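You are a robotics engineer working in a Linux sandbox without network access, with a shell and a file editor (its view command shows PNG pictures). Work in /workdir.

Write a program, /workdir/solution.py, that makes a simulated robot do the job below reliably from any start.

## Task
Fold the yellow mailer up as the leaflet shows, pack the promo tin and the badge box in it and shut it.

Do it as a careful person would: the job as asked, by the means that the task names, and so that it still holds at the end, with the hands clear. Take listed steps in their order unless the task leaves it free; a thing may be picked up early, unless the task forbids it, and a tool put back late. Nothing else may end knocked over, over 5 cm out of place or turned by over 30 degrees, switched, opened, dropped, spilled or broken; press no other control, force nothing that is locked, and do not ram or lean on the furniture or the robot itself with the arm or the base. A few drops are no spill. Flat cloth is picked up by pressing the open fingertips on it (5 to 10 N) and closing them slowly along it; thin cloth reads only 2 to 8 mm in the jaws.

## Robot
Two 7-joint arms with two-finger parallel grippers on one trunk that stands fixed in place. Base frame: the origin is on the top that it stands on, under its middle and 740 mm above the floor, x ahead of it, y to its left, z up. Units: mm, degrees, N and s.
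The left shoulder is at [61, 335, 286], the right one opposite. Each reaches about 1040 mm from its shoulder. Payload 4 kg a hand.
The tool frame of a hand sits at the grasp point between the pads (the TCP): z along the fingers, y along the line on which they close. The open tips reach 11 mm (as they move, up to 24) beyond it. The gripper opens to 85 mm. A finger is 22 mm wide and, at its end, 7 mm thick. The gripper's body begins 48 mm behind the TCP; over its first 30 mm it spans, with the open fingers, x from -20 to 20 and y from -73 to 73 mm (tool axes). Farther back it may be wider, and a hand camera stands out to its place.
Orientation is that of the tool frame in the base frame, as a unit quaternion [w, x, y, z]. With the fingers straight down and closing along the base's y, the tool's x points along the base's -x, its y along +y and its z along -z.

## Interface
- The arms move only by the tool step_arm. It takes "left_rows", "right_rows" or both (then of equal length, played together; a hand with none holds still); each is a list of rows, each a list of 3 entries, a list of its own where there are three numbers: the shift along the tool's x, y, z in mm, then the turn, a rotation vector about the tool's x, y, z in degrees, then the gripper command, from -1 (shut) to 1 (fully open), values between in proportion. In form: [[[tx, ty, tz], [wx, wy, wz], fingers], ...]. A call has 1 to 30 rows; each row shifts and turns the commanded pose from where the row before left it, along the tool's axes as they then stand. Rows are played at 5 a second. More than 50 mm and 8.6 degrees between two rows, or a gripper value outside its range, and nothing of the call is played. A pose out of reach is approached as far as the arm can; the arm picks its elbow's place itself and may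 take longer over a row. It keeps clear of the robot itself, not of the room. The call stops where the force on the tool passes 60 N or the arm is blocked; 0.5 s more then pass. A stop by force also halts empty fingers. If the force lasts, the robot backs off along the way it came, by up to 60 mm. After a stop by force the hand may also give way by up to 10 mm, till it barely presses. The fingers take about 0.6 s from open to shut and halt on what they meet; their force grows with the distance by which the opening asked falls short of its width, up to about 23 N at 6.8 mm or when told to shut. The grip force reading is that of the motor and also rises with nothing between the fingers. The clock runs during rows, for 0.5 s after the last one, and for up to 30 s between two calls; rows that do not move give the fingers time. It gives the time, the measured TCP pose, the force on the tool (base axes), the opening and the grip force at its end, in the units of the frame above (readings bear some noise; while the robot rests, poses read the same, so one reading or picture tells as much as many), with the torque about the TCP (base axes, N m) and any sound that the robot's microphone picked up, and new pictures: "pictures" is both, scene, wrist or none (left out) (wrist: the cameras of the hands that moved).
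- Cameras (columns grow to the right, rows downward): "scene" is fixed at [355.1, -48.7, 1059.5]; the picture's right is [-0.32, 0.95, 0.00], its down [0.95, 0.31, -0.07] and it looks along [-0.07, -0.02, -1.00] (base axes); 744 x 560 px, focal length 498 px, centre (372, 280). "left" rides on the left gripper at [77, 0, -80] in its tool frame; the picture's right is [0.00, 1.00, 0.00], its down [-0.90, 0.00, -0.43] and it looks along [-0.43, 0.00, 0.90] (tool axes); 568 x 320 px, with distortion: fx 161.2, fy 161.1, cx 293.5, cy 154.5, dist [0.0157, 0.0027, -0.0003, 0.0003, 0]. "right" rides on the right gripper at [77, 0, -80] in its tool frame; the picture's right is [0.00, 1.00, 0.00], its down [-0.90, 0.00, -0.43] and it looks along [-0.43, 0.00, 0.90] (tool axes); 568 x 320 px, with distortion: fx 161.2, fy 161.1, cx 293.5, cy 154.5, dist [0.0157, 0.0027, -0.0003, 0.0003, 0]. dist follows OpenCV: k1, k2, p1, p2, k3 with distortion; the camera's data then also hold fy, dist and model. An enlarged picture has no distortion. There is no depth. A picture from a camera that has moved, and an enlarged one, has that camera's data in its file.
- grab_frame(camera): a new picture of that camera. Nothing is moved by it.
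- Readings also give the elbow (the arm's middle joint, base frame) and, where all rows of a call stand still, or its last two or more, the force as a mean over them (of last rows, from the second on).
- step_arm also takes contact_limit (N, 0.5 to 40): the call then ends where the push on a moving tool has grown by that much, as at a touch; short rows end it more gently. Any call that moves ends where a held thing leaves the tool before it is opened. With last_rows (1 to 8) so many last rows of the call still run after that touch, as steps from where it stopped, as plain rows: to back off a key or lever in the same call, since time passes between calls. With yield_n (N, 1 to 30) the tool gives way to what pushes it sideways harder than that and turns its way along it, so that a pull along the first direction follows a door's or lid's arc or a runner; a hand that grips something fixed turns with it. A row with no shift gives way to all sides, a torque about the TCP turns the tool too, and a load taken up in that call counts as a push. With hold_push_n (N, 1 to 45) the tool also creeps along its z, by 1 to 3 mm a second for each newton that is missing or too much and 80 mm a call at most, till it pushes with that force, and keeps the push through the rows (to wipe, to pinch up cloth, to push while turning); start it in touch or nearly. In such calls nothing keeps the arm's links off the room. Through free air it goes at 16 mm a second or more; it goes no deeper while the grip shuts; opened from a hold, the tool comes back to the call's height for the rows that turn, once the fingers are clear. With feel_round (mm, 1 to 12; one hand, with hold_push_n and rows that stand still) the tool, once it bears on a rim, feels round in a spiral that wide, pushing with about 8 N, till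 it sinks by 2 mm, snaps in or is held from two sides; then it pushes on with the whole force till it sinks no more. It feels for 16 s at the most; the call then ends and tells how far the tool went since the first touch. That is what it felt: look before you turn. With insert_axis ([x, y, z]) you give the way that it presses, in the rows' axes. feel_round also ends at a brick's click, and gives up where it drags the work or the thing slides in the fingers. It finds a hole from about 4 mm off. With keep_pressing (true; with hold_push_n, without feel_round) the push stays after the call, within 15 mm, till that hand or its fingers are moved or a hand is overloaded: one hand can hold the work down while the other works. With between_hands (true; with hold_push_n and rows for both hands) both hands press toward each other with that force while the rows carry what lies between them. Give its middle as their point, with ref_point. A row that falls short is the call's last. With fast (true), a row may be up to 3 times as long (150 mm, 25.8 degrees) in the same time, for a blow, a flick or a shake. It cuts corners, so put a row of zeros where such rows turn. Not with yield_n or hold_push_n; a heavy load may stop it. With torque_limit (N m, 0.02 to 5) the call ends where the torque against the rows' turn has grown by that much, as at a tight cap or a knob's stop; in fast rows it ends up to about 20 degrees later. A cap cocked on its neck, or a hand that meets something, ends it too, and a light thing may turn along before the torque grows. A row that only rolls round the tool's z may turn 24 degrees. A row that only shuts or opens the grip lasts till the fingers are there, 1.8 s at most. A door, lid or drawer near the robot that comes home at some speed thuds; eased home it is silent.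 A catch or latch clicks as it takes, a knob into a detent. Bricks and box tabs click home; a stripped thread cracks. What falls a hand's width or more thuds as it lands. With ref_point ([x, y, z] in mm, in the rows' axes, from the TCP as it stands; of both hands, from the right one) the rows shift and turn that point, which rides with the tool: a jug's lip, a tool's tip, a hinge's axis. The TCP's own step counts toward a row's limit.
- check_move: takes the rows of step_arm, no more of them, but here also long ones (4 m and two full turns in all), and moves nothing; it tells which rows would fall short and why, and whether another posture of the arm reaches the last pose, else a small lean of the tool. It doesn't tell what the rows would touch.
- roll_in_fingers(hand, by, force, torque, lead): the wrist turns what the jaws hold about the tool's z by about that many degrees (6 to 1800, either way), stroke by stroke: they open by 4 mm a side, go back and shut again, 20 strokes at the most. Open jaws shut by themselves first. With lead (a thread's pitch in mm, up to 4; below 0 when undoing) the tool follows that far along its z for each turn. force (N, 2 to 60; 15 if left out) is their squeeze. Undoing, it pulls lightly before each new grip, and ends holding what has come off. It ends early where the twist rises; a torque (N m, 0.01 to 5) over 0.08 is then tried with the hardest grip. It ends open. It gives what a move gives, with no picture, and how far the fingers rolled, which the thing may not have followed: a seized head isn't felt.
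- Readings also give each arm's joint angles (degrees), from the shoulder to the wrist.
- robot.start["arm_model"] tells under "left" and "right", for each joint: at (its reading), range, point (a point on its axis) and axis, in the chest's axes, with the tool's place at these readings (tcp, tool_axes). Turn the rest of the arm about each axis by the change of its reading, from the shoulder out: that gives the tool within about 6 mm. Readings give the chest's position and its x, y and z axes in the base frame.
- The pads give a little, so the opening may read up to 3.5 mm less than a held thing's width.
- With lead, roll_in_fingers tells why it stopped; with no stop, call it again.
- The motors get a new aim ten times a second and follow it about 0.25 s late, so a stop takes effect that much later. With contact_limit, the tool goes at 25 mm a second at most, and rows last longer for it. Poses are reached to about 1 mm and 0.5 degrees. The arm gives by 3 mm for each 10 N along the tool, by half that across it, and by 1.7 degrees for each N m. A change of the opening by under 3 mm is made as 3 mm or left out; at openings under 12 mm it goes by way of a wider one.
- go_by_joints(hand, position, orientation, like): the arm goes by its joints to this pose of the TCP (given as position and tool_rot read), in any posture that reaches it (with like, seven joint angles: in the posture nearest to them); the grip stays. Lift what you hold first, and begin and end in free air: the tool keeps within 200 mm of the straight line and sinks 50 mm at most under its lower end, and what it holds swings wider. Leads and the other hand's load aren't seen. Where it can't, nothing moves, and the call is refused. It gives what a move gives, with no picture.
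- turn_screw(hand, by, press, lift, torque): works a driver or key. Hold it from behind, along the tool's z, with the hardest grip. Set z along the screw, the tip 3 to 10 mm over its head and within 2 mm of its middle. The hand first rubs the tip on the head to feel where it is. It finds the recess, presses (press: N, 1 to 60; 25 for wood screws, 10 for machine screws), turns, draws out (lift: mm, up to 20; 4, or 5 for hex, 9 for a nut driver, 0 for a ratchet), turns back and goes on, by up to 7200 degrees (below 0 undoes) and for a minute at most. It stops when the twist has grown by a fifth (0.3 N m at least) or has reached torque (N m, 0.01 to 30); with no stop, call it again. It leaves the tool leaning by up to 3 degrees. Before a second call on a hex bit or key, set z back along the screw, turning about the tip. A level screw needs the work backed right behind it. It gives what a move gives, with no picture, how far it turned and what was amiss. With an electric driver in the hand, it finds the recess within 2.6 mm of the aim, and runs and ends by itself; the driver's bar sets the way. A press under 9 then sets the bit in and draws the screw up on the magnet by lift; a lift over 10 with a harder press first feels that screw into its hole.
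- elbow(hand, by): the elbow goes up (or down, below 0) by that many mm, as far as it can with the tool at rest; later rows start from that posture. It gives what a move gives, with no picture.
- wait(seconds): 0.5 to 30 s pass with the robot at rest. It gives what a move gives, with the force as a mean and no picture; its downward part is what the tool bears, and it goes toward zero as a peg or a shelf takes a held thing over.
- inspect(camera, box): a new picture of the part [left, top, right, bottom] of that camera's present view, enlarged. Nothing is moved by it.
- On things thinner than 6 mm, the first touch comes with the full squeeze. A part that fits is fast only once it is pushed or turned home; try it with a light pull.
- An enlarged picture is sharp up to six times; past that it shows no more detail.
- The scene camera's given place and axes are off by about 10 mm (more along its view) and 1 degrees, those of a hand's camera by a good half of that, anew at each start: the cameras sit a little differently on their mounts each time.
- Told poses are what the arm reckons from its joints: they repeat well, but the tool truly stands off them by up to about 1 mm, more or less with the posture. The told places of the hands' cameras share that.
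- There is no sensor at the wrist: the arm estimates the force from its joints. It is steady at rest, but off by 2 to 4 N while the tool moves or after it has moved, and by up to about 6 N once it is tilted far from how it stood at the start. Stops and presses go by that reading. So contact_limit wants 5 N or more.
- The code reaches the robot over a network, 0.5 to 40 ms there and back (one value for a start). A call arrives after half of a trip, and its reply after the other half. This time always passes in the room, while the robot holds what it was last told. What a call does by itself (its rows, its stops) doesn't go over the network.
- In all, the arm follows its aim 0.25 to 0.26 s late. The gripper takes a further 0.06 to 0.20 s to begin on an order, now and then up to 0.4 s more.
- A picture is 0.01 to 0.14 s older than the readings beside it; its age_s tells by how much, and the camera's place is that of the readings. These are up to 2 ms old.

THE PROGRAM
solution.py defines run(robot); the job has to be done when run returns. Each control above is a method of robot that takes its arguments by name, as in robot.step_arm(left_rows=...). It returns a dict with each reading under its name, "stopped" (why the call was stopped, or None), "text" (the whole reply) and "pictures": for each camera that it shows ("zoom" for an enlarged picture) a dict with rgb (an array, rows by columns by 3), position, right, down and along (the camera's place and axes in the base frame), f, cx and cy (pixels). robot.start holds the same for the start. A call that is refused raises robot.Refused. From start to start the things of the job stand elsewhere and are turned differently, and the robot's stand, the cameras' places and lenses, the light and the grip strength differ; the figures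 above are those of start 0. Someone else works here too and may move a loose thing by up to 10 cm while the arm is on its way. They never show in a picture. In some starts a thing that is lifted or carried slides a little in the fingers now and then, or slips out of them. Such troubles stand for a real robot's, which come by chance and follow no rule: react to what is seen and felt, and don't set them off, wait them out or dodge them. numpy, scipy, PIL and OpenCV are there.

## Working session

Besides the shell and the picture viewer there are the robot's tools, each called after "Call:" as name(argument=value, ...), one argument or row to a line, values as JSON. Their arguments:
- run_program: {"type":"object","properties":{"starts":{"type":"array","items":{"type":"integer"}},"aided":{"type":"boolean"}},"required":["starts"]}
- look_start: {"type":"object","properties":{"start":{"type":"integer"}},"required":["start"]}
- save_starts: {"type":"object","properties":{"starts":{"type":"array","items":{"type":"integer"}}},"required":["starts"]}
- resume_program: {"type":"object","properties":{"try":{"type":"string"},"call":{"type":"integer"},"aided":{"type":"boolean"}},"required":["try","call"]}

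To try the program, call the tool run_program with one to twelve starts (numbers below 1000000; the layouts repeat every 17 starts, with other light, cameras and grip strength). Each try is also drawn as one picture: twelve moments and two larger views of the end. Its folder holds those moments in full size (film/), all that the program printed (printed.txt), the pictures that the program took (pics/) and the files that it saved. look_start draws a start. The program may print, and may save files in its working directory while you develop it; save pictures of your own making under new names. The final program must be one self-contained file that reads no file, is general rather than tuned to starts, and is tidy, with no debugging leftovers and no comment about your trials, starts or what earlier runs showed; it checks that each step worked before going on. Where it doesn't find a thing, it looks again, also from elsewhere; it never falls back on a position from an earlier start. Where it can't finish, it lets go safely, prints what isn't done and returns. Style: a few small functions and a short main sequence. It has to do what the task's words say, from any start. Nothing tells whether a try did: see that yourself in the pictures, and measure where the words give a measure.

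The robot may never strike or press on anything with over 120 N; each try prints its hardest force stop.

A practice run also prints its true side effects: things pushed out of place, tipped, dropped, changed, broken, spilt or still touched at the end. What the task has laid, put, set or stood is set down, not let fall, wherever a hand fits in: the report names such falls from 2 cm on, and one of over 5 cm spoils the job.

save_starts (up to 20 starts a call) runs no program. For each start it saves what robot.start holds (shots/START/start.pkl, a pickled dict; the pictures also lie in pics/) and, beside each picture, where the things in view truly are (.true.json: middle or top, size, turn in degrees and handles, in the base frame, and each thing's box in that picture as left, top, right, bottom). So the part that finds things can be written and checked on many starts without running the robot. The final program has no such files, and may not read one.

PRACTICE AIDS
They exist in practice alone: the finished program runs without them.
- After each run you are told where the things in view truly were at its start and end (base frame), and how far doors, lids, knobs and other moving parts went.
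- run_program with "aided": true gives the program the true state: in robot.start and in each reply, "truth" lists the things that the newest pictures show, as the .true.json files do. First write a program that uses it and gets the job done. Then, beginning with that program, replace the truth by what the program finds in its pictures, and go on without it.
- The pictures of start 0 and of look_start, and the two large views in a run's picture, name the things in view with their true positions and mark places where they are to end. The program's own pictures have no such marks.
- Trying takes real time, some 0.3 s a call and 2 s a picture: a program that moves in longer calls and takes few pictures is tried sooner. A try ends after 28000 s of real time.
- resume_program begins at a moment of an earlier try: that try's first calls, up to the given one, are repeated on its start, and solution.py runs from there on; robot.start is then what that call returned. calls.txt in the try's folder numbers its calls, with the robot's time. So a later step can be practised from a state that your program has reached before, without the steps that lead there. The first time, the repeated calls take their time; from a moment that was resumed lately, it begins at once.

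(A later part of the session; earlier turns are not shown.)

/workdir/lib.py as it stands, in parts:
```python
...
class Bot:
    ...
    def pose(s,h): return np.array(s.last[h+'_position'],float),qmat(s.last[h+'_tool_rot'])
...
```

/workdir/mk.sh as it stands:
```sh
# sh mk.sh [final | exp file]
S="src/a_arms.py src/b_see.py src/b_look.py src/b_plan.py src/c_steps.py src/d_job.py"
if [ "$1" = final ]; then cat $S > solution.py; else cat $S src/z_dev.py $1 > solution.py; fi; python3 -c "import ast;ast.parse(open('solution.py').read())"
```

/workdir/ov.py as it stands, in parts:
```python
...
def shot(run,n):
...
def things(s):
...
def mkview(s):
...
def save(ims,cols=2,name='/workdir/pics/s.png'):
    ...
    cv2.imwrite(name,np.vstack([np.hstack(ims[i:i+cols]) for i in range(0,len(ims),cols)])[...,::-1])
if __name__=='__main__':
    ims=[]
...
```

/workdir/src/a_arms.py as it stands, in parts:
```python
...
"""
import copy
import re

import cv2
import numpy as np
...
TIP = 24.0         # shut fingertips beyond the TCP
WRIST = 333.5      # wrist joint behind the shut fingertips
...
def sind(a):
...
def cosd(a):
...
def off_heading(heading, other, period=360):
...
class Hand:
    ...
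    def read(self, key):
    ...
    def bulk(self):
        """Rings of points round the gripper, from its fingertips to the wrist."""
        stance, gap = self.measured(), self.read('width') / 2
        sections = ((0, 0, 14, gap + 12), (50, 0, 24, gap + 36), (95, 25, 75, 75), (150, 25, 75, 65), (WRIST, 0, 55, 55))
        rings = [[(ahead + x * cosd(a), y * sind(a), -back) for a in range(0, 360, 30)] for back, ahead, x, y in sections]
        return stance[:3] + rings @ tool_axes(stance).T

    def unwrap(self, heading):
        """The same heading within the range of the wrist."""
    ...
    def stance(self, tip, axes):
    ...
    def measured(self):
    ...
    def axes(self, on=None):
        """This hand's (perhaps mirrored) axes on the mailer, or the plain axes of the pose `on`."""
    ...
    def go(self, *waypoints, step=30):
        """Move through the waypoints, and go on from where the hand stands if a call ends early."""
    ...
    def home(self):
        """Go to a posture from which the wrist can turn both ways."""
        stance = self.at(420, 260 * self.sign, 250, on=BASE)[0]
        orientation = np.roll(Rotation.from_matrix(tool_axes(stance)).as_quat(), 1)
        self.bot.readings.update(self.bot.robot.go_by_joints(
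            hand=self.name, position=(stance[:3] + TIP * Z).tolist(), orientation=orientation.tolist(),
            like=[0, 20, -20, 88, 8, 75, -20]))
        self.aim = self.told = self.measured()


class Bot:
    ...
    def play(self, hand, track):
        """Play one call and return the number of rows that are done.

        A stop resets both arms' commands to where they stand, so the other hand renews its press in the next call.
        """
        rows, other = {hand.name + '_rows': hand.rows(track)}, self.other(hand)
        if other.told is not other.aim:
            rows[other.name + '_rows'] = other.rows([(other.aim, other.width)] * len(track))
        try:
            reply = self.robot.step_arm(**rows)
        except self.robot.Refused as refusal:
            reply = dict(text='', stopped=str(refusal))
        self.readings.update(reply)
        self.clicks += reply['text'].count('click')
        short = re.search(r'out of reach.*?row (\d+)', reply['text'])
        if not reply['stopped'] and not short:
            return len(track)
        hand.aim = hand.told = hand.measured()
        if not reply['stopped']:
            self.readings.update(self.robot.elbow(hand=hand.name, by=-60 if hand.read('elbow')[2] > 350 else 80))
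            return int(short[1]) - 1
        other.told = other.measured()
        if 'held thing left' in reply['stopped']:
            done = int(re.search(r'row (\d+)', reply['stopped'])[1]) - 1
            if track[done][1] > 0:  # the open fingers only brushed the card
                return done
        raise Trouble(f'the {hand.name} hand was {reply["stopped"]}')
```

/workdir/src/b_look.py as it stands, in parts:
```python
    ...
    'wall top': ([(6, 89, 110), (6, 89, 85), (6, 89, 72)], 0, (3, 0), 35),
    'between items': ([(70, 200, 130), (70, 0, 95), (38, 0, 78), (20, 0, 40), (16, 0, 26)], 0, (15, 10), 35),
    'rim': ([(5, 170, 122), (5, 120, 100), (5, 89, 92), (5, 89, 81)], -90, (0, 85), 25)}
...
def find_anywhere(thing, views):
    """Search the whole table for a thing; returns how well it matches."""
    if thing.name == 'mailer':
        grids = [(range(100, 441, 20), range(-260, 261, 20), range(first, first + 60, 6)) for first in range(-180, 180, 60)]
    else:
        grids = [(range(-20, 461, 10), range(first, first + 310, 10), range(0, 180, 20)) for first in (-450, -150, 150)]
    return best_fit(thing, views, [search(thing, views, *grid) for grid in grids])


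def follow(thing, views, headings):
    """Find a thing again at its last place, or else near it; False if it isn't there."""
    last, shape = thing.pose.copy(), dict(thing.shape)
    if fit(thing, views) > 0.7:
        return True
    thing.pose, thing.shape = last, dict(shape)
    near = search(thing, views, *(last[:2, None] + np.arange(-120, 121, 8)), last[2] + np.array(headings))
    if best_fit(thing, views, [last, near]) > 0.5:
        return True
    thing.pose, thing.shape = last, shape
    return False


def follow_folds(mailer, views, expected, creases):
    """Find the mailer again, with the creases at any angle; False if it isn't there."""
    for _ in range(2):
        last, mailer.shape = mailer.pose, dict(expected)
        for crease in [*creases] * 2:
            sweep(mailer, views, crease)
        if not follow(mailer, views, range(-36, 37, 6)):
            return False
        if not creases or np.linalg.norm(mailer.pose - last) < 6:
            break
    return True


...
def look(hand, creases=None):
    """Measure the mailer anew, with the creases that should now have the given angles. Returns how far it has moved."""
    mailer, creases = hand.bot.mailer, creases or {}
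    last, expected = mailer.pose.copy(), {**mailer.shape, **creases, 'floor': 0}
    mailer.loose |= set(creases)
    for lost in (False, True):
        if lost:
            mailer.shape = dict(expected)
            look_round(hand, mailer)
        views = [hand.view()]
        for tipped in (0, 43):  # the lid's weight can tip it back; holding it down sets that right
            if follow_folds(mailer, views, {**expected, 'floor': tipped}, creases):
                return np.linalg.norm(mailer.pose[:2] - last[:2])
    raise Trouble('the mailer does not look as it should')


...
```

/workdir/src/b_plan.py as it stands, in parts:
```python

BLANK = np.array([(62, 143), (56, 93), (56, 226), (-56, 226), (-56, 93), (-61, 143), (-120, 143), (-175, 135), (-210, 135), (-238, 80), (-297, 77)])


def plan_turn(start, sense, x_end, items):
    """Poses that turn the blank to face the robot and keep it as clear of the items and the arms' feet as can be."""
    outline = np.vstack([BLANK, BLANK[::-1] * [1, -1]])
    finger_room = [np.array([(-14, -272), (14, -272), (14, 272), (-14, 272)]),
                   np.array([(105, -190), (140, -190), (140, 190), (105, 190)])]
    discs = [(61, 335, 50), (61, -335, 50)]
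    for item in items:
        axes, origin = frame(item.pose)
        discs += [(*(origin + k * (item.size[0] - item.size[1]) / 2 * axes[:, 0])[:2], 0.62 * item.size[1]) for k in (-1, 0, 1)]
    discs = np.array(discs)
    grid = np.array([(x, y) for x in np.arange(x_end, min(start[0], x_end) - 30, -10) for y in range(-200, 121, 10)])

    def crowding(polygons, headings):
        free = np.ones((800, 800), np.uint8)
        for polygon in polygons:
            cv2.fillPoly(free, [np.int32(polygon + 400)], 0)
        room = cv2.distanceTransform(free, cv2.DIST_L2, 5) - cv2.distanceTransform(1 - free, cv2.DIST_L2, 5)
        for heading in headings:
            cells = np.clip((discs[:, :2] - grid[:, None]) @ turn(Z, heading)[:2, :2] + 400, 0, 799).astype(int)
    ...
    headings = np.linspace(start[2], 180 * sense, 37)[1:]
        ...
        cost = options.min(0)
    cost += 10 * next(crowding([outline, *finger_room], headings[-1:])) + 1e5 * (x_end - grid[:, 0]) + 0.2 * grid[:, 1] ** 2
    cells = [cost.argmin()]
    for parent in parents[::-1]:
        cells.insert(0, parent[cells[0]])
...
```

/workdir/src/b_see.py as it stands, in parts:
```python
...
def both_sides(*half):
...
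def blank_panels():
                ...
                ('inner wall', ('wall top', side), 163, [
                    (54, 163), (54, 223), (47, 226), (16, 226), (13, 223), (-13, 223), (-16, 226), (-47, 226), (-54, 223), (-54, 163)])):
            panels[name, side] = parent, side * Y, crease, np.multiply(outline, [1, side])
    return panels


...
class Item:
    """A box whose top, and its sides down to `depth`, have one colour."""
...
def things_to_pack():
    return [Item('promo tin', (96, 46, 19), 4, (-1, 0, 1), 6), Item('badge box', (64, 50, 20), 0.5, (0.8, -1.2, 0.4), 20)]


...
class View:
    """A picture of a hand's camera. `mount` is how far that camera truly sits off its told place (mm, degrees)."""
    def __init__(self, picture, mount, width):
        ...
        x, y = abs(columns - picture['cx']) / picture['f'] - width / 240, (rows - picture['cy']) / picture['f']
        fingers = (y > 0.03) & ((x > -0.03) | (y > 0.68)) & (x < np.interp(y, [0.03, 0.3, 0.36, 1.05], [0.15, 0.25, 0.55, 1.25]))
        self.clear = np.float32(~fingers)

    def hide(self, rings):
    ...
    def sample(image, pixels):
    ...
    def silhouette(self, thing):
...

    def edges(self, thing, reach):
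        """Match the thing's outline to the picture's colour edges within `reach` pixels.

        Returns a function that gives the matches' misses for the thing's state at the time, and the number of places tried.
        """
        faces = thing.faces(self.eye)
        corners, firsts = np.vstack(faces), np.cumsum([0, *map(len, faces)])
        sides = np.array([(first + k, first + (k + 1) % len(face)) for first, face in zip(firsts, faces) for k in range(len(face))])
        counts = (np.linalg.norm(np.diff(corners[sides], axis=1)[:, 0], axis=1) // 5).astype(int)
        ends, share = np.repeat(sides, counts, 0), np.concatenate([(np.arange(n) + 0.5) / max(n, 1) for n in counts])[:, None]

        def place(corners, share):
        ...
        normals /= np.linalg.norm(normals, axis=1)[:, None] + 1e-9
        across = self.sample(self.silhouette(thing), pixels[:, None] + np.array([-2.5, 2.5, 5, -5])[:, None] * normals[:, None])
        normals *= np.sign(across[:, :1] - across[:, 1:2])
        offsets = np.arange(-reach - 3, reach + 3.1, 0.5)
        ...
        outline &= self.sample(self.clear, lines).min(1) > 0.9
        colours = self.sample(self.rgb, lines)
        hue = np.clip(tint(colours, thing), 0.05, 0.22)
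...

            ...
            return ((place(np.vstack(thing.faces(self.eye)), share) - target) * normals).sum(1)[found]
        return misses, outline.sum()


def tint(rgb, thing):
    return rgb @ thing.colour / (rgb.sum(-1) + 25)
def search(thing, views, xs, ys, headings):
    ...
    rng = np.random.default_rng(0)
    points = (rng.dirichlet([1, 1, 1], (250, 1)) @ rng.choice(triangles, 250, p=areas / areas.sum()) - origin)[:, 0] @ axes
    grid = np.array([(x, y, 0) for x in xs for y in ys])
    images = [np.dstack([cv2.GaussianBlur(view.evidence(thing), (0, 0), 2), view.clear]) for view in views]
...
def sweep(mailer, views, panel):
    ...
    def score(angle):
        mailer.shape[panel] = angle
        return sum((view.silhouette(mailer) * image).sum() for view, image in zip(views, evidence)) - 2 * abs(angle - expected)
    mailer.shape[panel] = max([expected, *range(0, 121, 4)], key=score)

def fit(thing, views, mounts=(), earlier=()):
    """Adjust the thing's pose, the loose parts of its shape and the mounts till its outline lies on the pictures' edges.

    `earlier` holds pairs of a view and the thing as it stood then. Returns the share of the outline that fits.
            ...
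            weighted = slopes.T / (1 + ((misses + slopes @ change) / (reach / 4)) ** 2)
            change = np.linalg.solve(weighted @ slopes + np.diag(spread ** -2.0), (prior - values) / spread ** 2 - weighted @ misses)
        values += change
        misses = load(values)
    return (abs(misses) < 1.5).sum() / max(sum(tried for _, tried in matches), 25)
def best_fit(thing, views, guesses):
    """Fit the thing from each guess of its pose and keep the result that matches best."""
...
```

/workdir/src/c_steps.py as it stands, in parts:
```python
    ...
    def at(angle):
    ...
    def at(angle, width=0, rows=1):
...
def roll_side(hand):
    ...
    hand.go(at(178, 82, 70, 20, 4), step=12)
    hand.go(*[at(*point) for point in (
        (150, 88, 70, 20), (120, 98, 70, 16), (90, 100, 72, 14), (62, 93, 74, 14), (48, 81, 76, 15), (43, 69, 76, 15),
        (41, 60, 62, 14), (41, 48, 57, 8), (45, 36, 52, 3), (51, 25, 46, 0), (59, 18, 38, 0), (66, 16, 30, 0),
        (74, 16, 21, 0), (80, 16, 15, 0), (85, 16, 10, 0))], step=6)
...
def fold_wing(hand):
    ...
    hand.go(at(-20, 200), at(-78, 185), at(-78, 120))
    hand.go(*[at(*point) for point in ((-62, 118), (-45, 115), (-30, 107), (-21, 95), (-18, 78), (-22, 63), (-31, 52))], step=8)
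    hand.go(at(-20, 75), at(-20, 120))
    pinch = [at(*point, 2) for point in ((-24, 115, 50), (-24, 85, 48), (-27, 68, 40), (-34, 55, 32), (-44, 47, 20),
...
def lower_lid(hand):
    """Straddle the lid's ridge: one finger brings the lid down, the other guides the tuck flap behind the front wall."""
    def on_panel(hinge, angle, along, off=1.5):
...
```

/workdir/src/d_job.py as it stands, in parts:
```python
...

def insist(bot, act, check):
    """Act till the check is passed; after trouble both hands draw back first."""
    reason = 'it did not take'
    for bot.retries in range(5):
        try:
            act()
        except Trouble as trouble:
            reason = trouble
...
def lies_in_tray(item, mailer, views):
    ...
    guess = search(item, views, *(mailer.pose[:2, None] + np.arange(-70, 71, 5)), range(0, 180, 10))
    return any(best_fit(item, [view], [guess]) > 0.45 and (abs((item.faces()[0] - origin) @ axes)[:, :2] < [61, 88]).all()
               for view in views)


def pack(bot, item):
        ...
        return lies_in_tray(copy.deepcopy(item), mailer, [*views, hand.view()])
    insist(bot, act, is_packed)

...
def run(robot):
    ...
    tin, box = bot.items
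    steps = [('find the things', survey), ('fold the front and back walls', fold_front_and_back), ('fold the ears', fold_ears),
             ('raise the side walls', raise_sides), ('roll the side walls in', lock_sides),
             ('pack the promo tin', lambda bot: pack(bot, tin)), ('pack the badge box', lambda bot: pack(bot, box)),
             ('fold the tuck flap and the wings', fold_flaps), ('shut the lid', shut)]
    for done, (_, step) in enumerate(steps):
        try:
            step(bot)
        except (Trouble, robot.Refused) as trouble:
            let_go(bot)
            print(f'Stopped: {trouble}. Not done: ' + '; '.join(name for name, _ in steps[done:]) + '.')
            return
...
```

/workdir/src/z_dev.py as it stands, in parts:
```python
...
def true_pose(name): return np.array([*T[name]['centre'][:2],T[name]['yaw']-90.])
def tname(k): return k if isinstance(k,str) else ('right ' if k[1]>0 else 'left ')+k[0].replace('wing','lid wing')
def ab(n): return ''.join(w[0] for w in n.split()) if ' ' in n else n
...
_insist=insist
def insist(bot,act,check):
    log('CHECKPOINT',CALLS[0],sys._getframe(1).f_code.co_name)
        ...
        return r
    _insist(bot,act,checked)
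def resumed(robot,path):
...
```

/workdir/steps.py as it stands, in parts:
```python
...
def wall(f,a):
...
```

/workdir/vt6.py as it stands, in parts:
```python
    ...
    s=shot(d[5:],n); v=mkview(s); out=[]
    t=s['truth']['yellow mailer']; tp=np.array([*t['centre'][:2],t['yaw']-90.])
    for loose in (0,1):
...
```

```bash
cd /workdir && grep -n "J\[\|CHECKPOINT" runs/061_start37/log.txt | tail -32 | cut -c1-170; sed -n '/#27[3-9] /p' runs/061_start37/log.txt | cut -c1-170;  echo; awk '/CHECKPOINT.*pack/{n++} n==1' runs/061_start44/log.txt | grep -v "overview\|park+\|q0\.[0-3]" | cut -c1-150 | head -50
```

```text
13:CHECKPOINT 16 fold
27:CHECKPOINT 40 fold_front_and_back
43:CHECKPOINT 57 fold
47:#63 fold_back_wall+2 R[-252.2 110.7 -16.4] F[-4.2 -0.8 -1.6] (30)   J[-44, 116, -98, 80, 57, 61, 162]
48:#64 fold_back_wall+7 R[-251.7 52.5 -30.0] F[-4.1 0.2 -0.1] (31)   J[-38, 118, -96, 81, 60, 55, 159]
54:CHECKPOINT 69 fold
60:CHECKPOINT 74 fold
66:CHECKPOINT 79 fold
77:CHECKPOINT 92 fold
83:CHECKPOINT 97 fold
94:CHECKPOINT 112 fold
110:CHECKPOINT 137 lock_side
148:CHECKPOINT 190 lock_side
171:CHECKPOINT 218 pack
189:CHECKPOINT 238 pack
207:CHECKPOINT 258 fold
213:#270 fold_tuck+7 R[-23.5 158.9 200.2] F[-5.0 -0.0 -0.4] w23.9 (34)  M[-1,0,2|1|0] J[-76, 113, -91, 120, 30, 51, 134]
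216:CHECKPOINT 272 fold
224:CHECKPOINT 279 fold
225:#280 release+3 L[71.8 197.6 129.9] F[-1.4 -2.3 -1.5]   tf=55 J[108, 21, 83, 133, 158, -48, -12]
226:#281 park+5 L[-19.2 218.2 200.3] F[-0.8 -1.5 -1.7]    J[88, 17, 80, 117, 161, -62, -2]
235:#294 park+5 L[-18.8 217.9 199.6] F[-0.4 -1.8 -1.4] (34)  M[-2,-2,2|-0|0] J[57, 7, 36, 117, 175, -58, -21]
237:CHECKPOINT 295 shut
252:#321 park+5 L[-18.2 217.7 199.3] F[-1.3 -1.6 -0.6]    J[56, 7, 35, 117, 175, -59, -21]
#273 fold_wing+4 R[-79.4 118.3 120.9] F[-4.0 0.5 0.2] (33)   
#274 fold_wing+5 R[-32.2 51.2 122.0] F[-3.3 2.2 0.4] (34)  rlw=144 
#275 fold_wing+6 R[-21.3 119.4 121.8] F[-5.3 -0.0 0.4] (34)  rlw=72 
#276 fold_wing+9 R[-58.9 43.9 121.8] F[-4.0 5.2 -1.4] w8.4 (33)  rlw=172 
#277 fold_wing+10 R[-50.5 165.9 121.4] F[-4.8 -0.1 0.6] w48.3 (34)  rlw=91 
#278 park+5 R[-22.0 218.9 199.4] F[-0.2 -1.0 0.3] (33)   
== #279 shot44 mailer q0.83 err[-0.9 -0.2 -0.9] rlw94 lid-3 tf46

CHECKPOINT 216 pack
#218 pick+7 L[163.4 241.5 104.4] F[-2.3 -2.5 1.6] w79.9   M[-1,1,2|-0|0] 
== #219 shot26 promo tin q0.97 err[-0.2 -0.1 -0.6]
#220 pick+9 L[163.4 241.0 39.7] F[-1.9 -1.4 0.7] w79.9   M[-1,1,2|-0|0] 
== #221 shot27 promo tin q0.86 err[-0.3 0.1 -0.7]
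#222 pick+14 L[163.5 242.0 5.4] F[-2.3 -3.3 -0.5] w46.1   M[-1,1,2|-0|0] 
#223 pick+18 L[164.1 241.5 23.2] F[-1.3 -3.9 0.2] w46.1   M[-1,1,2|-0|0] 
   ! t497.5 stopped in row 5 (left hand): the held thing left the tool; the commanded pose is now the measured one 
#224 carry+4 L[116.0 246.6 29.7] F[-0.2 -1.8 -1.1] w7.1  TROUBLE M[-1,1,2|-0|0] 
LET GO Trouble('the left hand was stopped in row 5 (left hand): the held thing left the tool; the commanded pose is now the measured one')
#225 put_back+9 L[85.6 233.9 103.1] F[-1.2 -0.2 -2.8]   M[-1,1,2|-0|0] 
== #228 shot28 mailer q0.88 err[-1.2 1.4 0.0] lid-4
#229 is_packed+3 L[20.1 29.6 130.4] F[-2.1 -1.9 0.0]   M[-1,1,2|-0|0] 
CHECK FAILED
#235 pick+7 L[116.5 246.7 104.0] F[0.1 -2.7 0.3] w79.9   M[-1,1,2|-0|0] 
== #236 shot32 promo tin q0.43 err[41.0 -3.3 -0.4]
== #236 shot32 promo tin q0.43 err[41.0 -3.3 -0.4]
== #236 shot32 promo tin q0.99 err[0.3 0.5 -0.9]
#237 pick+7 L[147.8 247.7 106.0] F[-0.5 -1.7 -0.5] w79.9   M[-1,1,2|-0|0] 
== #238 shot33 promo tin q0.97 err[-0.5 0.1 -0.6]
#239 pick+9 L[148.8 247.6 40.8] F[-1.3 -4.7 0.8] w79.9   M[-1,1,2|-0|0] 
== #240 shot34 promo tin q0.91 err[-0.1 0.3 -0.5]
#241 pick+14 L[148.2 247.3 5.8] F[-1.1 -3.3 1.0] w46.1   M[-1,1,2|-0|0] 
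#242 pick+18 L[148.2 247.5 23.6] F[-2.1 -2.7 -4.1] w46.1   M[-1,1,2|-0|0] 
   ! t530.0 stopped in row 11 (left hand): the held thing left the tool; the commanded pose is now the measured one 
#243 carry+4 L[45.4 254.9 30.4] F[-1.3 -2.5 0.8] w7.1  TROUBLE M[-1,1,2|-0|0] 
LET GO Trouble('the left hand was stopped in row 11 (left hand): the held thing left the tool; the commanded pose is now the measured one')
#244 put_back+9 L[24.2 230.7 104.2] F[-1.0 -0.7 0.1]   M[-1,1,2|-0|0] 
== #247 shot35 mailer q0.91 err[-1.1 1.2 -0.0] lid-4
#248 is_packed+3 L[21.0 29.7 130.0] F[-1.0 -1.5 -1.2]   M[-1,1,2|0|0] 
CHECK FAILED
#253 pick+7 L[46.0 254.5 103.5] F[-1.7 -2.6 -0.8] w79.9   M[-1,1,2|0|0] 
== #254 shot39 promo tin q0.99 err[1.1 0.7 0.0]
#255 pick+7 L[60.6 254.7 104.5] F[0.8 -3.3 0.0] w79.9   M[-1,1,2|0|0] 
== #256 shot40 promo tin q0.97 err[0.6 1.3 0.3]
#257 pick+9 L[61.1 255.5 38.8] F[0.6 -1.0 0.9] w79.9   M[-1,1,2|0|0] 
== #258 shot41 promo tin q0.92 err[0.7 1.4 0.1]
#259 pick+14 L[60.8 255.4 3.6] F[-0.4 -2.3 0.0] w46.1   M[-1,1,2|0|0] 
#260 pick+18 L[61.0 255.2 22.3] F[-1.2 -2.0 -2.1] w46.1   M[-1,1,2|0|0] 
   ! t558.8 stopped in row 7 (left hand): the held thing left the tool; the commanded pose is now the measured one 
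#261 carry+4 L[45.9 255.4 28.5] F[-0.0 -2.5 -0.5] w9.2  TROUBLE M[-1,1,2|0|0] 
LET GO Trouble('the left hand was stopped in row 7 (left hand): the held thing left the tool; the commanded pose is now the measured one')
#262 put_back+9 L[41.1 238.4 108.9] F[0.3 -2.1 -2.0]   M[-1,1,2|0|0] 
== #265 shot42 mailer q0.87 err[-1.1 1.4 0.1] lid-4
#266 is_packed+3 L[20.6 29.8 129.7] F[-0.8 -1.7 -1.1]   M[-1,1,2|-0|0] 
CHECK FAILED
#271 pick+7 L[46.3 255.5 103.5] F[-0.3 -3.3 0.2] w79.9   M[-1,1,2|-0|0] 
== #272 shot46 promo tin q0.97 err[1.7 -0.4 0.0]
#273 pick+9 L[43.7 256.4 37.6] F[-1.0 -2.1 1.4] w79.9   M[-1,1,2|-0|0] 
== #274 shot47 promo tin q0.85 err[0.8 1.2 -0.1]
```

```bash
cd /workdir && cat > vt7.py <<'P'
from ov import *
import inspect,textwrap
code=open('src/b_see.py').read(); code=code[code.index('    def edges(self'):code.index('def tint')]
code=textwrap.dedent(code).replace('return misses, outline.sum()','return pixels,outline,found,target,normals'); exec(code.replace('def edges','def edges2'))
def show(v,m,tag):
    im=cv2.resize(np.uint8(np.clip(v.rgb*1.4,0,255)),None,fx=2,fy=2,interpolation=cv2.INTER_CUBIC)
    p,o,f,t,n=edges2(v,m,3); miss=abs(((p-t)*n).sum(1))
    for pp,oo,ff,mm in zip(p,o,f,miss):
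        if oo: cv2.circle(im,tuple(np.int32(2*pp)),2,(0,255,0) if ff and mm<1.5 else (255,0,0) if ff else (0,128,255),-1)
    cv2.putText(im,tag,(4,20),0,.7,(255,255,255),1); return im[80:640,:600]
if __name__=='__main__':
    ims=[]
    for a in sys.argv[1:]:
        r,n=a.split(':'); s=shot(r,int(n)); v=mkview(s); m=things(s)[0]; q=fit(m,[v]); ims.append(show(v,m,f'{a} {q:.2f}'))
    save(ims)
P
python3 vt7.py 061_start27:24 061_start37:24 058_start47:24 055_start43:25
```

```text
(no output)
```

View /workdir/pics/s.png

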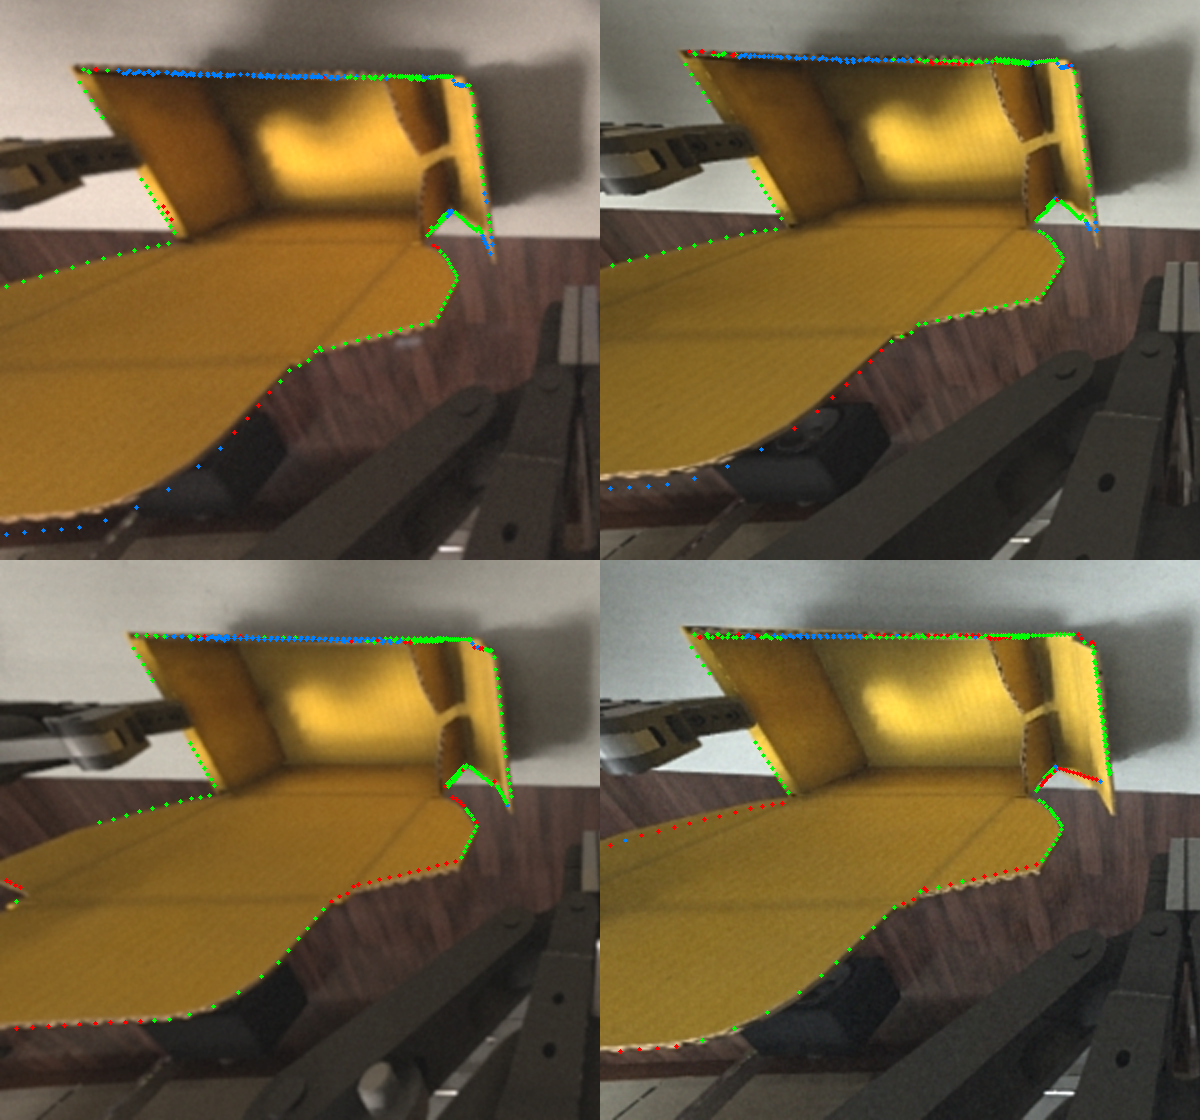

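```bash
cd /workdir && cat > vt8.py <<'P'
import sys,glob,pickle,os
from multiprocessing import Pool
os.environ['OMP_NUM_THREADS']='1'
import ov
from ov import *
import textwrap
code=open('src/b_see.py').read(); code=textwrap.dedent(code[code.index('    def edges(self'):code.index('def tint')])
VAR={'base':code}
for c in (2,3,4):
    VAR[f'cell{c}']=code.replace("    colours = self","    outline &= np.isin(range(len(pixels)), np.unique(pixels // %d * outline[:, None], axis=0, return_index=True)[1])\n    colours = self"%c)
def tname(k): return k if isinstance(k,str) else ('right ' if k[1]>0 else 'left ')+k[0].replace('wing','lid wing')
def job(f):
    r,n=f.split('/')[1],int(f[-7:-4]); s=shot(r,n)
    if s['tag']!='look' or 'yellow mailer' not in s['seen']: return
    t=s['truth']['yellow mailer']
    if t['tilt']: return
    tp=np.array([*t['centre'][:2],t['yaw']-90.]); v=mkview(s); out={}
    for name,c in VAR.items():
        g=dict(vars(ov)); exec(c,g); View.edges=g['edges']; res=[]
        for shift in (0,28):
            m=things(s)[0]; rng=np.random.default_rng(n)
            if np.linalg.norm(m.pose[:2]-tp[:2])>15: return
            for k in sorted(m.loose,key=str):
                if tname(k) in s['seen'] and abs(m.shape[k]-s['truth'][tname(k)]['now'])>12: m.shape[k]=s['truth'][tname(k)]['now']+rng.normal(0,3)
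            m.pose[1]+=shift
            q=fit(m,[v]); e=m.pose-tp; e[2]=off_heading(e[2],0); res.append((q,*e))
        out[name]=res
    return (r,n),out
if __name__=='__main__':
    cv2.setNumThreads(1)
    F=sorted(f for r in ('055','058','061') for f in glob.glob(f'runs/{r}_*/shot*.pkl'))
    R=dict(x for x in Pool(os.cpu_count()).map(job,F,4) if x); pickle.dump(R,open('/tmp/vt8.pkl','wb'))
    for name in VAR:
        a=np.array([o[name][0] for o in R.values()]); b=np.array([o[name][1] for o in R.values()]); wrong=b[np.hypot(b[:,1],b[:,2])>10]
        print(name,len(a),'q pct',np.percentile(a[:,0],[0,1,5,50]).round(2),'rms',np.sqrt((a[:,1:]**2).mean(0)).round(2),'p99',np.percentile(abs(a[:,1:]),99,axis=0).round(1),'wrong',len(wrong),np.percentile(wrong[:,0],[50,95,100]).round(2))
        print('   ',[(k[0][4:],k[1],round(R[k][name][0][0],2)) for k in sorted(R,key=lambda k:R[k][name][0][0])[:6]])
P
nproc; time python3 vt8.py
```

```text
2
base 501 q pct [0.5  0.58 0.69 0.9 ] rms [1.62 1.4  0.47] p99 [4.4 4.1 1.2] wrong 25 [0.22 0.55 0.7 ]
    [('start27', 24, np.float64(0.5)), ('start27', 30, np.float64(0.51)), ('start43', 25, np.float64(0.56)), ('start43', 51, np.float64(0.57)), ('start37', 24, np.float64(0.58)), ('start47', 24, np.float64(0.58))]
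cell2 501 q pct [0.49 0.59 0.67 0.9 ] rms [1.63 1.42 0.44] p99 [4.4 4.2 1.2] wrong 19 [0.43 0.54 0.59]
    [('start43', 51, np.float64(0.49)), ('start27', 24, np.float64(0.49)), ('start27', 30, np.float64(0.51)), ('start47', 24, np.float64(0.55)), ('start36', 55, np.float64(0.57)), ('start36', 8, np.float64(0.59))]
cell3 501 q pct [0.54 0.59 0.68 0.9 ] rms [1.61 1.48 0.43] p99 [4.5 4.2 1.2] wrong 17 [0.21 0.55 0.58]
    [('start27', 24, np.float64(0.54)), ('start27', 30, np.float64(0.55)), ('start43', 53, np.float64(0.56)), ('start43', 51, np.float64(0.57)), ('start37', 24, np.float64(0.57)), ('start47', 24, np.float64(0.59))]
cell4 501 q pct [0.37 0.59 0.67 0.89] rms [1.67 1.45 0.46] p99 [5.  4.1 1.2] wrong 22 [0.38 0.57 0.65]
    [('start43', 51, np.float64(0.37)), ('start43', 53, np.float64(0.53)), ('start27', 30, np.float64(0.54)), ('start29', 50, np.float64(0.58)), ('start47', 24, np.float64(0.59)), ('start27', 24, np.float64(0.59))]
real	1m49.289s
user	3m31.388s
sys	0m4.098s
```

```bash
cd /workdir && python3 - <<'P'
p='src/b_look.py'; s=open(p).read()
s=s.replace("def follow(thing, views, headings):","def follow(thing, views, headings, least=0.5):").replace("[last, near]) > 0.5:","[last, near]) > least:")
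s=s.replace("def follow_folds(mailer, views, expected, creases):","def follow_folds(mailer, views, expected, creases, least):").replace("range(-36, 37, 6)):","range(-36, 37, 6), least):")
s=s.replace('''        for tipped in (0, 43):  # the lid's weight can tip it back; holding it down sets that right
            if follow_folds(mailer, views, {**expected, 'floor': tipped}, creases):''','''        for tipped, least in ((0, 0.55), (43, 0.55), (0, 0.4)):  # the lid's weight can tip it back till it is held down
            if follow_folds(mailer, views, {**expected, 'floor': tipped}, creases, least):''')
s=s.replace("[(70, 200, 130), (70, 0, 95), (38, 0, 78),","[(45, 60, 150), (45, 0, 100), (38, 0, 78),")
open(p,'w').write(s)
p='src/d_job.py'; s=open(p).read()
s=s.replace("def insist(bot, act, check):","def insist(bot, act, check, tries=5):").replace("for bot.retries in range(5):","for bot.retries in range(tries):").replace("insist(bot, act, is_packed)","insist(bot, act, is_packed, tries=12)")
open(p,'w').write(s)
p='src/z_dev.py'; s=open(p).read()
s=s.replace("def insist(bot,act,check):","def insist(bot,act,check,**k):").replace("_insist(bot,act,checked)","_insist(bot,act,checked,**k)")
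open(p,'w').write(s)
P
grep -n "least_squares" src/*.py; awk 'length>120{print FILENAME":"FNR": "length}' src/[a-d]_*.py
```

```text
src/a_arms.py:11:from scipy.optimize import least_squares
src/a_arms.py:90: 121
src/a_arms.py:91: 122
src/b_look.py:78: 124
src/b_plan.py:3: 148
src/b_plan.py:14: 128
src/b_plan.py:33: 124
src/b_see.py:26: 137
src/b_see.py:75: 122
src/b_see.py:89: 129
src/b_see.py:124: 124
src/b_see.py:128: 132
src/b_see.py:130: 126
src/b_see.py:137: 128
src/b_see.py:167: 123
src/b_see.py:186: 127
src/b_see.py:191: 121
src/b_see.py:212: 133
src/c_steps.py:300: 128
src/c_steps.py:309: 121
src/d_job.py:134: 122
src/d_job.py:192: 127
```

```bash
cd /workdir && python3 - <<'P'
def sub(p,*pairs):
    s=open(p).read()
    for a,b in pairs:
        assert s.count(a)==1,(p,a,s.count(a)); s=s.replace(a,b)
    open(p,'w').write(s)
sub('src/a_arms.py',
("import copy\nimport re\n","import copy\nimport re\nfrom contextlib import suppress\n"),
("from scipy.optimize import least_squares\n",""),
('''        sections = ((0, 0, 14, gap + 12), (50, 0, 24, gap + 36), (95, 25, 75, 75), (150, 25, 75, 65), (WRIST, 0, 55, 55))
        rings = [[(ahead + x * cosd(a), y * sind(a), -back) for a in range(0, 360, 30)] for back, ahead, x, y in sections]
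''','''        sections = ((0, 0, 14, gap + 12), (50, 0, 24, gap + 36), (95, 25, 75, 75), (150, 25, 75, 65),
                    (WRIST, 0, 55, 55))
        rings = [[(ahead + x * cosd(a), y * sind(a), -back) for a in range(0, 360, 30)]
                 for back, ahead, x, y in sections]
'''),
('''        self.bot.readings.update(self.bot.robot.go_by_joints(
            hand=self.name, position=(stance[:3] + TIP * Z).tolist(), orientation=orientation.tolist(),
            like=[0, 20, -20, 88, 8, 75, -20]))
        self.aim = self.told = self.measured()
''','''        with suppress(self.bot.robot.Refused):
            self.bot.readings.update(self.bot.robot.go_by_joints(
                hand=self.name, position=(stance[:3] + TIP * Z).tolist(), orientation=orientation.tolist(),
                like=[0, 20, -20, 88, 8, 75, -20]))
            self.aim = self.told = self.measured()
'''),
('''            self.readings.update(self.robot.elbow(hand=hand.name, by=-60 if hand.read('elbow')[2] > 350 else 80))
''','''            with suppress(self.robot.Refused):
                self.readings.update(self.robot.elbow(hand=hand.name, by=-60 if hand.read('elbow')[2] > 350 else 80))
'''))
sub('src/b_look.py',
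('''        grids = [(range(100, 441, 20), range(-260, 261, 20), range(first, first + 60, 6)) for first in range(-180, 180, 60)]
''','''        grids = [(range(100, 441, 20), range(-260, 261, 20), range(a, a + 60, 6)) for a in range(-180, 180, 60)]
'''),
("range(first, first + 310, 10), range(0, 180, 20)) for first in (-450","range(y, y + 310, 10), range(0, 180, 20)) for y in (-450"))
sub('src/b_plan.py',
('''BLANK = np.array([(62, 143), (56, 93), (56, 226), (-56, 226), (-56, 93), (-61, 143), (-120, 143), (-175, 135), (-210, 135), (-238, 80), (-297, 77)])


''',''),
('''    outline = np.vstack([BLANK, BLANK[::-1] * [1, -1]])
    finger_room = [np.array([(-14, -272), (14, -272), (14, 272), (-14, 272)]),
                   np.array([(105, -190), (140, -190), (140, 190), (105, 190)])]
''','''    outline = both_sides((62, 143), (56, 93), (56, 226), (-56, 226), (-56, 93), (-61, 143), (-120, 143), (-175, 135),
                         (-210, 135), (-238, 80), (-297, 77))
    finger_room = [both_sides((14, 272), (-14, 272)), both_sides((140, 190), (105, 190))]
'''),
("np.int32(polygon + 400)","np.int32(polygon) + 400"),
('''        discs += [(*(origin + k * (item.size[0] - item.size[1]) / 2 * axes[:, 0])[:2], 0.62 * item.size[1]) for k in (-1, 0, 1)]
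''','''        end = (item.size[0] - item.size[1]) / 2 * axes[:, 0]
        discs += [(*(origin + k * end)[:2], 0.62 * item.size[1]) for k in (-1, 0, 1)]
'''),
('''    cost += 10 * next(crowding([outline, *finger_room], headings[-1:])) + 1e5 * (x_end - grid[:, 0]) + 0.2 * grid[:, 1] ** 2
''','''    cost += 10 * next(crowding([outline, *finger_room], headings[-1:]))
    cost += 1e5 * (x_end - grid[:, 0]) + 0.2 * grid[:, 1] ** 2
'''))
sub('src/b_see.py',
('''                    (54, 163), (54, 223), (47, 226), (16, 226), (13, 223), (-13, 223), (-16, 226), (-47, 226), (-54, 223), (-54, 163)])):
''','''                    (54, 163), (54, 223), (47, 226), (16, 226), (13, 223),
                    (-13, 223), (-16, 226), (-47, 226), (-54, 223), (-54, 163)])):
'''),
('''    return [Item('promo tin', (96, 46, 19), 4, (-1, 0, 1), 6), Item('badge box', (64, 50, 20), 0.5, (0.8, -1.2, 0.4), 20)]
''','''    return [Item('promo tin', size=(96, 46, 19), corner=4, colour=(-1, 0, 1), depth=6),
            Item('badge box', size=(64, 50, 20), corner=0.5, colour=(0.8, -1.2, 0.4), depth=20)]
'''),
('''        fingers = (y > 0.03) & ((x > -0.03) | (y > 0.68)) & (x < np.interp(y, [0.03, 0.3, 0.36, 1.05], [0.15, 0.25, 0.55, 1.25]))
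''','''        fingers = (y > 0.03) & ((x > -0.03) | (y > 0.68))
        fingers &= x < np.interp(y, [0.03, 0.3, 0.36, 1.05], [0.15, 0.25, 0.55, 1.25])
'''),
('''        Returns a function that gives the matches' misses for the thing's state at the time, and the number of places tried.
''','''        Returns a function that gives the misses for the thing's state at the time, and the number of places tried.
'''),
('''        sides = np.array([(first + k, first + (k + 1) % len(face)) for first, face in zip(firsts, faces) for k in range(len(face))])
''','''        sides = np.array([(first + k, first + (k + 1) % len(face))
                          for first, face in zip(firsts, faces) for k in range(len(face))])
'''),
('''        ends, share = np.repeat(sides, counts, 0), np.concatenate([(np.arange(n) + 0.5) / max(n, 1) for n in counts])[:, None]
''','''        ends = np.repeat(sides, counts, 0)
        share = np.concatenate([(np.arange(n) + 0.5) / max(n, 1) for n in counts])[:, None]
'''),
('''        across = self.sample(self.silhouette(thing), pixels[:, None] + np.array([-2.5, 2.5, 5, -5])[:, None] * normals[:, None])
''','''        probes = pixels[:, None] + np.array([-2.5, 2.5, 5, -5])[:, None] * normals[:, None]
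        across = self.sample(self.silhouette(thing), probes)
'''),
('''    points = (rng.dirichlet([1, 1, 1], (250, 1)) @ rng.choice(triangles, 250, p=areas / areas.sum()) - origin)[:, 0] @ axes
''','''    points = rng.dirichlet([1, 1, 1], (250, 1)) @ rng.choice(triangles, 250, p=areas / areas.sum())
    points = (points[:, 0] - origin) @ axes
'''),
('''        return sum((view.silhouette(mailer) * image).sum() for view, image in zip(views, evidence)) - 2 * abs(angle - expected)
''','''        match = sum((view.silhouette(mailer) * image).sum() for view, image in zip(views, evidence))
        return match - 2 * abs(angle - expected)
'''),
('''    """Adjust the thing's pose, the loose parts of its shape and the mounts till its outline lies on the pictures' edges.
''','''    """Adjust the thing's pose, its loose parts and the mounts till its outline lies on the pictures' edges.
'''),
('''            change = np.linalg.solve(weighted @ slopes + np.diag(spread ** -2.0), (prior - values) / spread ** 2 - weighted @ misses)
''','''            change = np.linalg.solve(weighted @ slopes + np.diag(spread ** -2.0),
                                     (prior - values) / spread ** 2 - weighted @ misses)
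'''))
sub('src/c_steps.py',
('''    hand.go(*[at(*point) for point in ((-62, 118), (-45, 115), (-30, 107), (-21, 95), (-18, 78), (-22, 63), (-31, 52))], step=8)
''','''    hand.go(*[at(*point) for point in (
        (-62, 118), (-45, 115), (-30, 107), (-21, 95), (-18, 78), (-22, 63), (-31, 52))], step=8)
'''),
('''    """Straddle the lid's ridge: one finger brings the lid down, the other guides the tuck flap behind the front wall."""''',
'''    """Straddle the lid's ridge: one finger brings the lid down, the other guides the tuck behind the front wall."""'''))
sub('src/d_job.py',
('''    return any(best_fit(item, [view], [guess]) > 0.45 and (abs((item.faces()[0] - origin) @ axes)[:, :2] < [61, 88]).all()
               for view in views)
''','''    return any(best_fit(item, [view], [guess]) > 0.45
               and (abs((item.faces()[0] - origin) @ axes)[:, :2] < [61, 88]).all() for view in views)
'''),
('''    steps = [('find the things', survey), ('fold the front and back walls', fold_front_and_back), ('fold the ears', fold_ears),
             ('raise the side walls', raise_sides), ('roll the side walls in', lock_sides),
             ('pack the promo tin', lambda bot: pack(bot, tin)), ('pack the badge box', lambda bot: pack(bot, box)),
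             ('fold the tuck flap and the wings', fold_flaps), ('shut the lid', shut)]
''','''    steps = [('find the things', survey),
             ('fold the front and back walls', fold_front_and_back),
             ('fold the ears', fold_ears),
             ('raise the side walls', raise_sides),
             ('roll the side walls in', lock_sides),
             ('pack the promo tin', lambda bot: pack(bot, tin)),
             ('pack the badge box', lambda bot: pack(bot, box)),
             ('fold the tuck flap and the wings', fold_flaps),
             ('shut the lid', shut)]
'''),
("except (Trouble, robot.Refused) as trouble:","except Trouble as trouble:"))
P
awk 'length>120{print FILENAME":"FNR": "length}' src/[a-d]_*.py; head -8 src/b_plan.py
python3 - <<'P'
import numpy as np
def load(d):
    g={}; exec(''.join(open(f'{d}/{f}.py').read() for f in ('a_arms','b_see','b_look','b_plan','c_steps','d_job')),g); return g
o,n=load('/workdir/old/v055'),load('/workdir/src')
for g in (o,n):
    it=g['things_to_pack'](); it[0].pose=np.array([160,232,-183.]); it[1].pose=np.array([317,-385,-76.])
    print(g['plan_turn'](np.array([258,-135,-23.]),-1,325,it)[::6].round().tolist())
P
sh mk.sh
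```

```text
def plan_turn(start, sense, x_end, items):
    """Poses that turn the blank to face the robot and keep it as clear of the items and the arms' feet as can be."""
    outline = both_sides((62, 143), (56, 93), (56, 226), (-56, 226), (-56, 93), (-61, 143), (-120, 143), (-175, 135),
                         (-210, 135), (-238, 80), (-297, 77))
    finger_room = [both_sides((14, 272), (-14, 272)), both_sides((140, 190), (105, 190))]
    discs = [(61, 335, 50), (61, -335, 50)]
[[275.0, -130.0, -27.0], [325.0, -130.0, -54.0], [325.0, -130.0, -80.0], [325.0, -130.0, -106.0], [325.0, -120.0, -132.0], [325.0, -60.0, -158.0]]
[[275.0, -130.0, -27.0], [325.0, -130.0, -54.0], [325.0, -130.0, -80.0], [325.0, -130.0, -106.0], [325.0, -120.0, -132.0], [325.0, -60.0, -158.0]]
```

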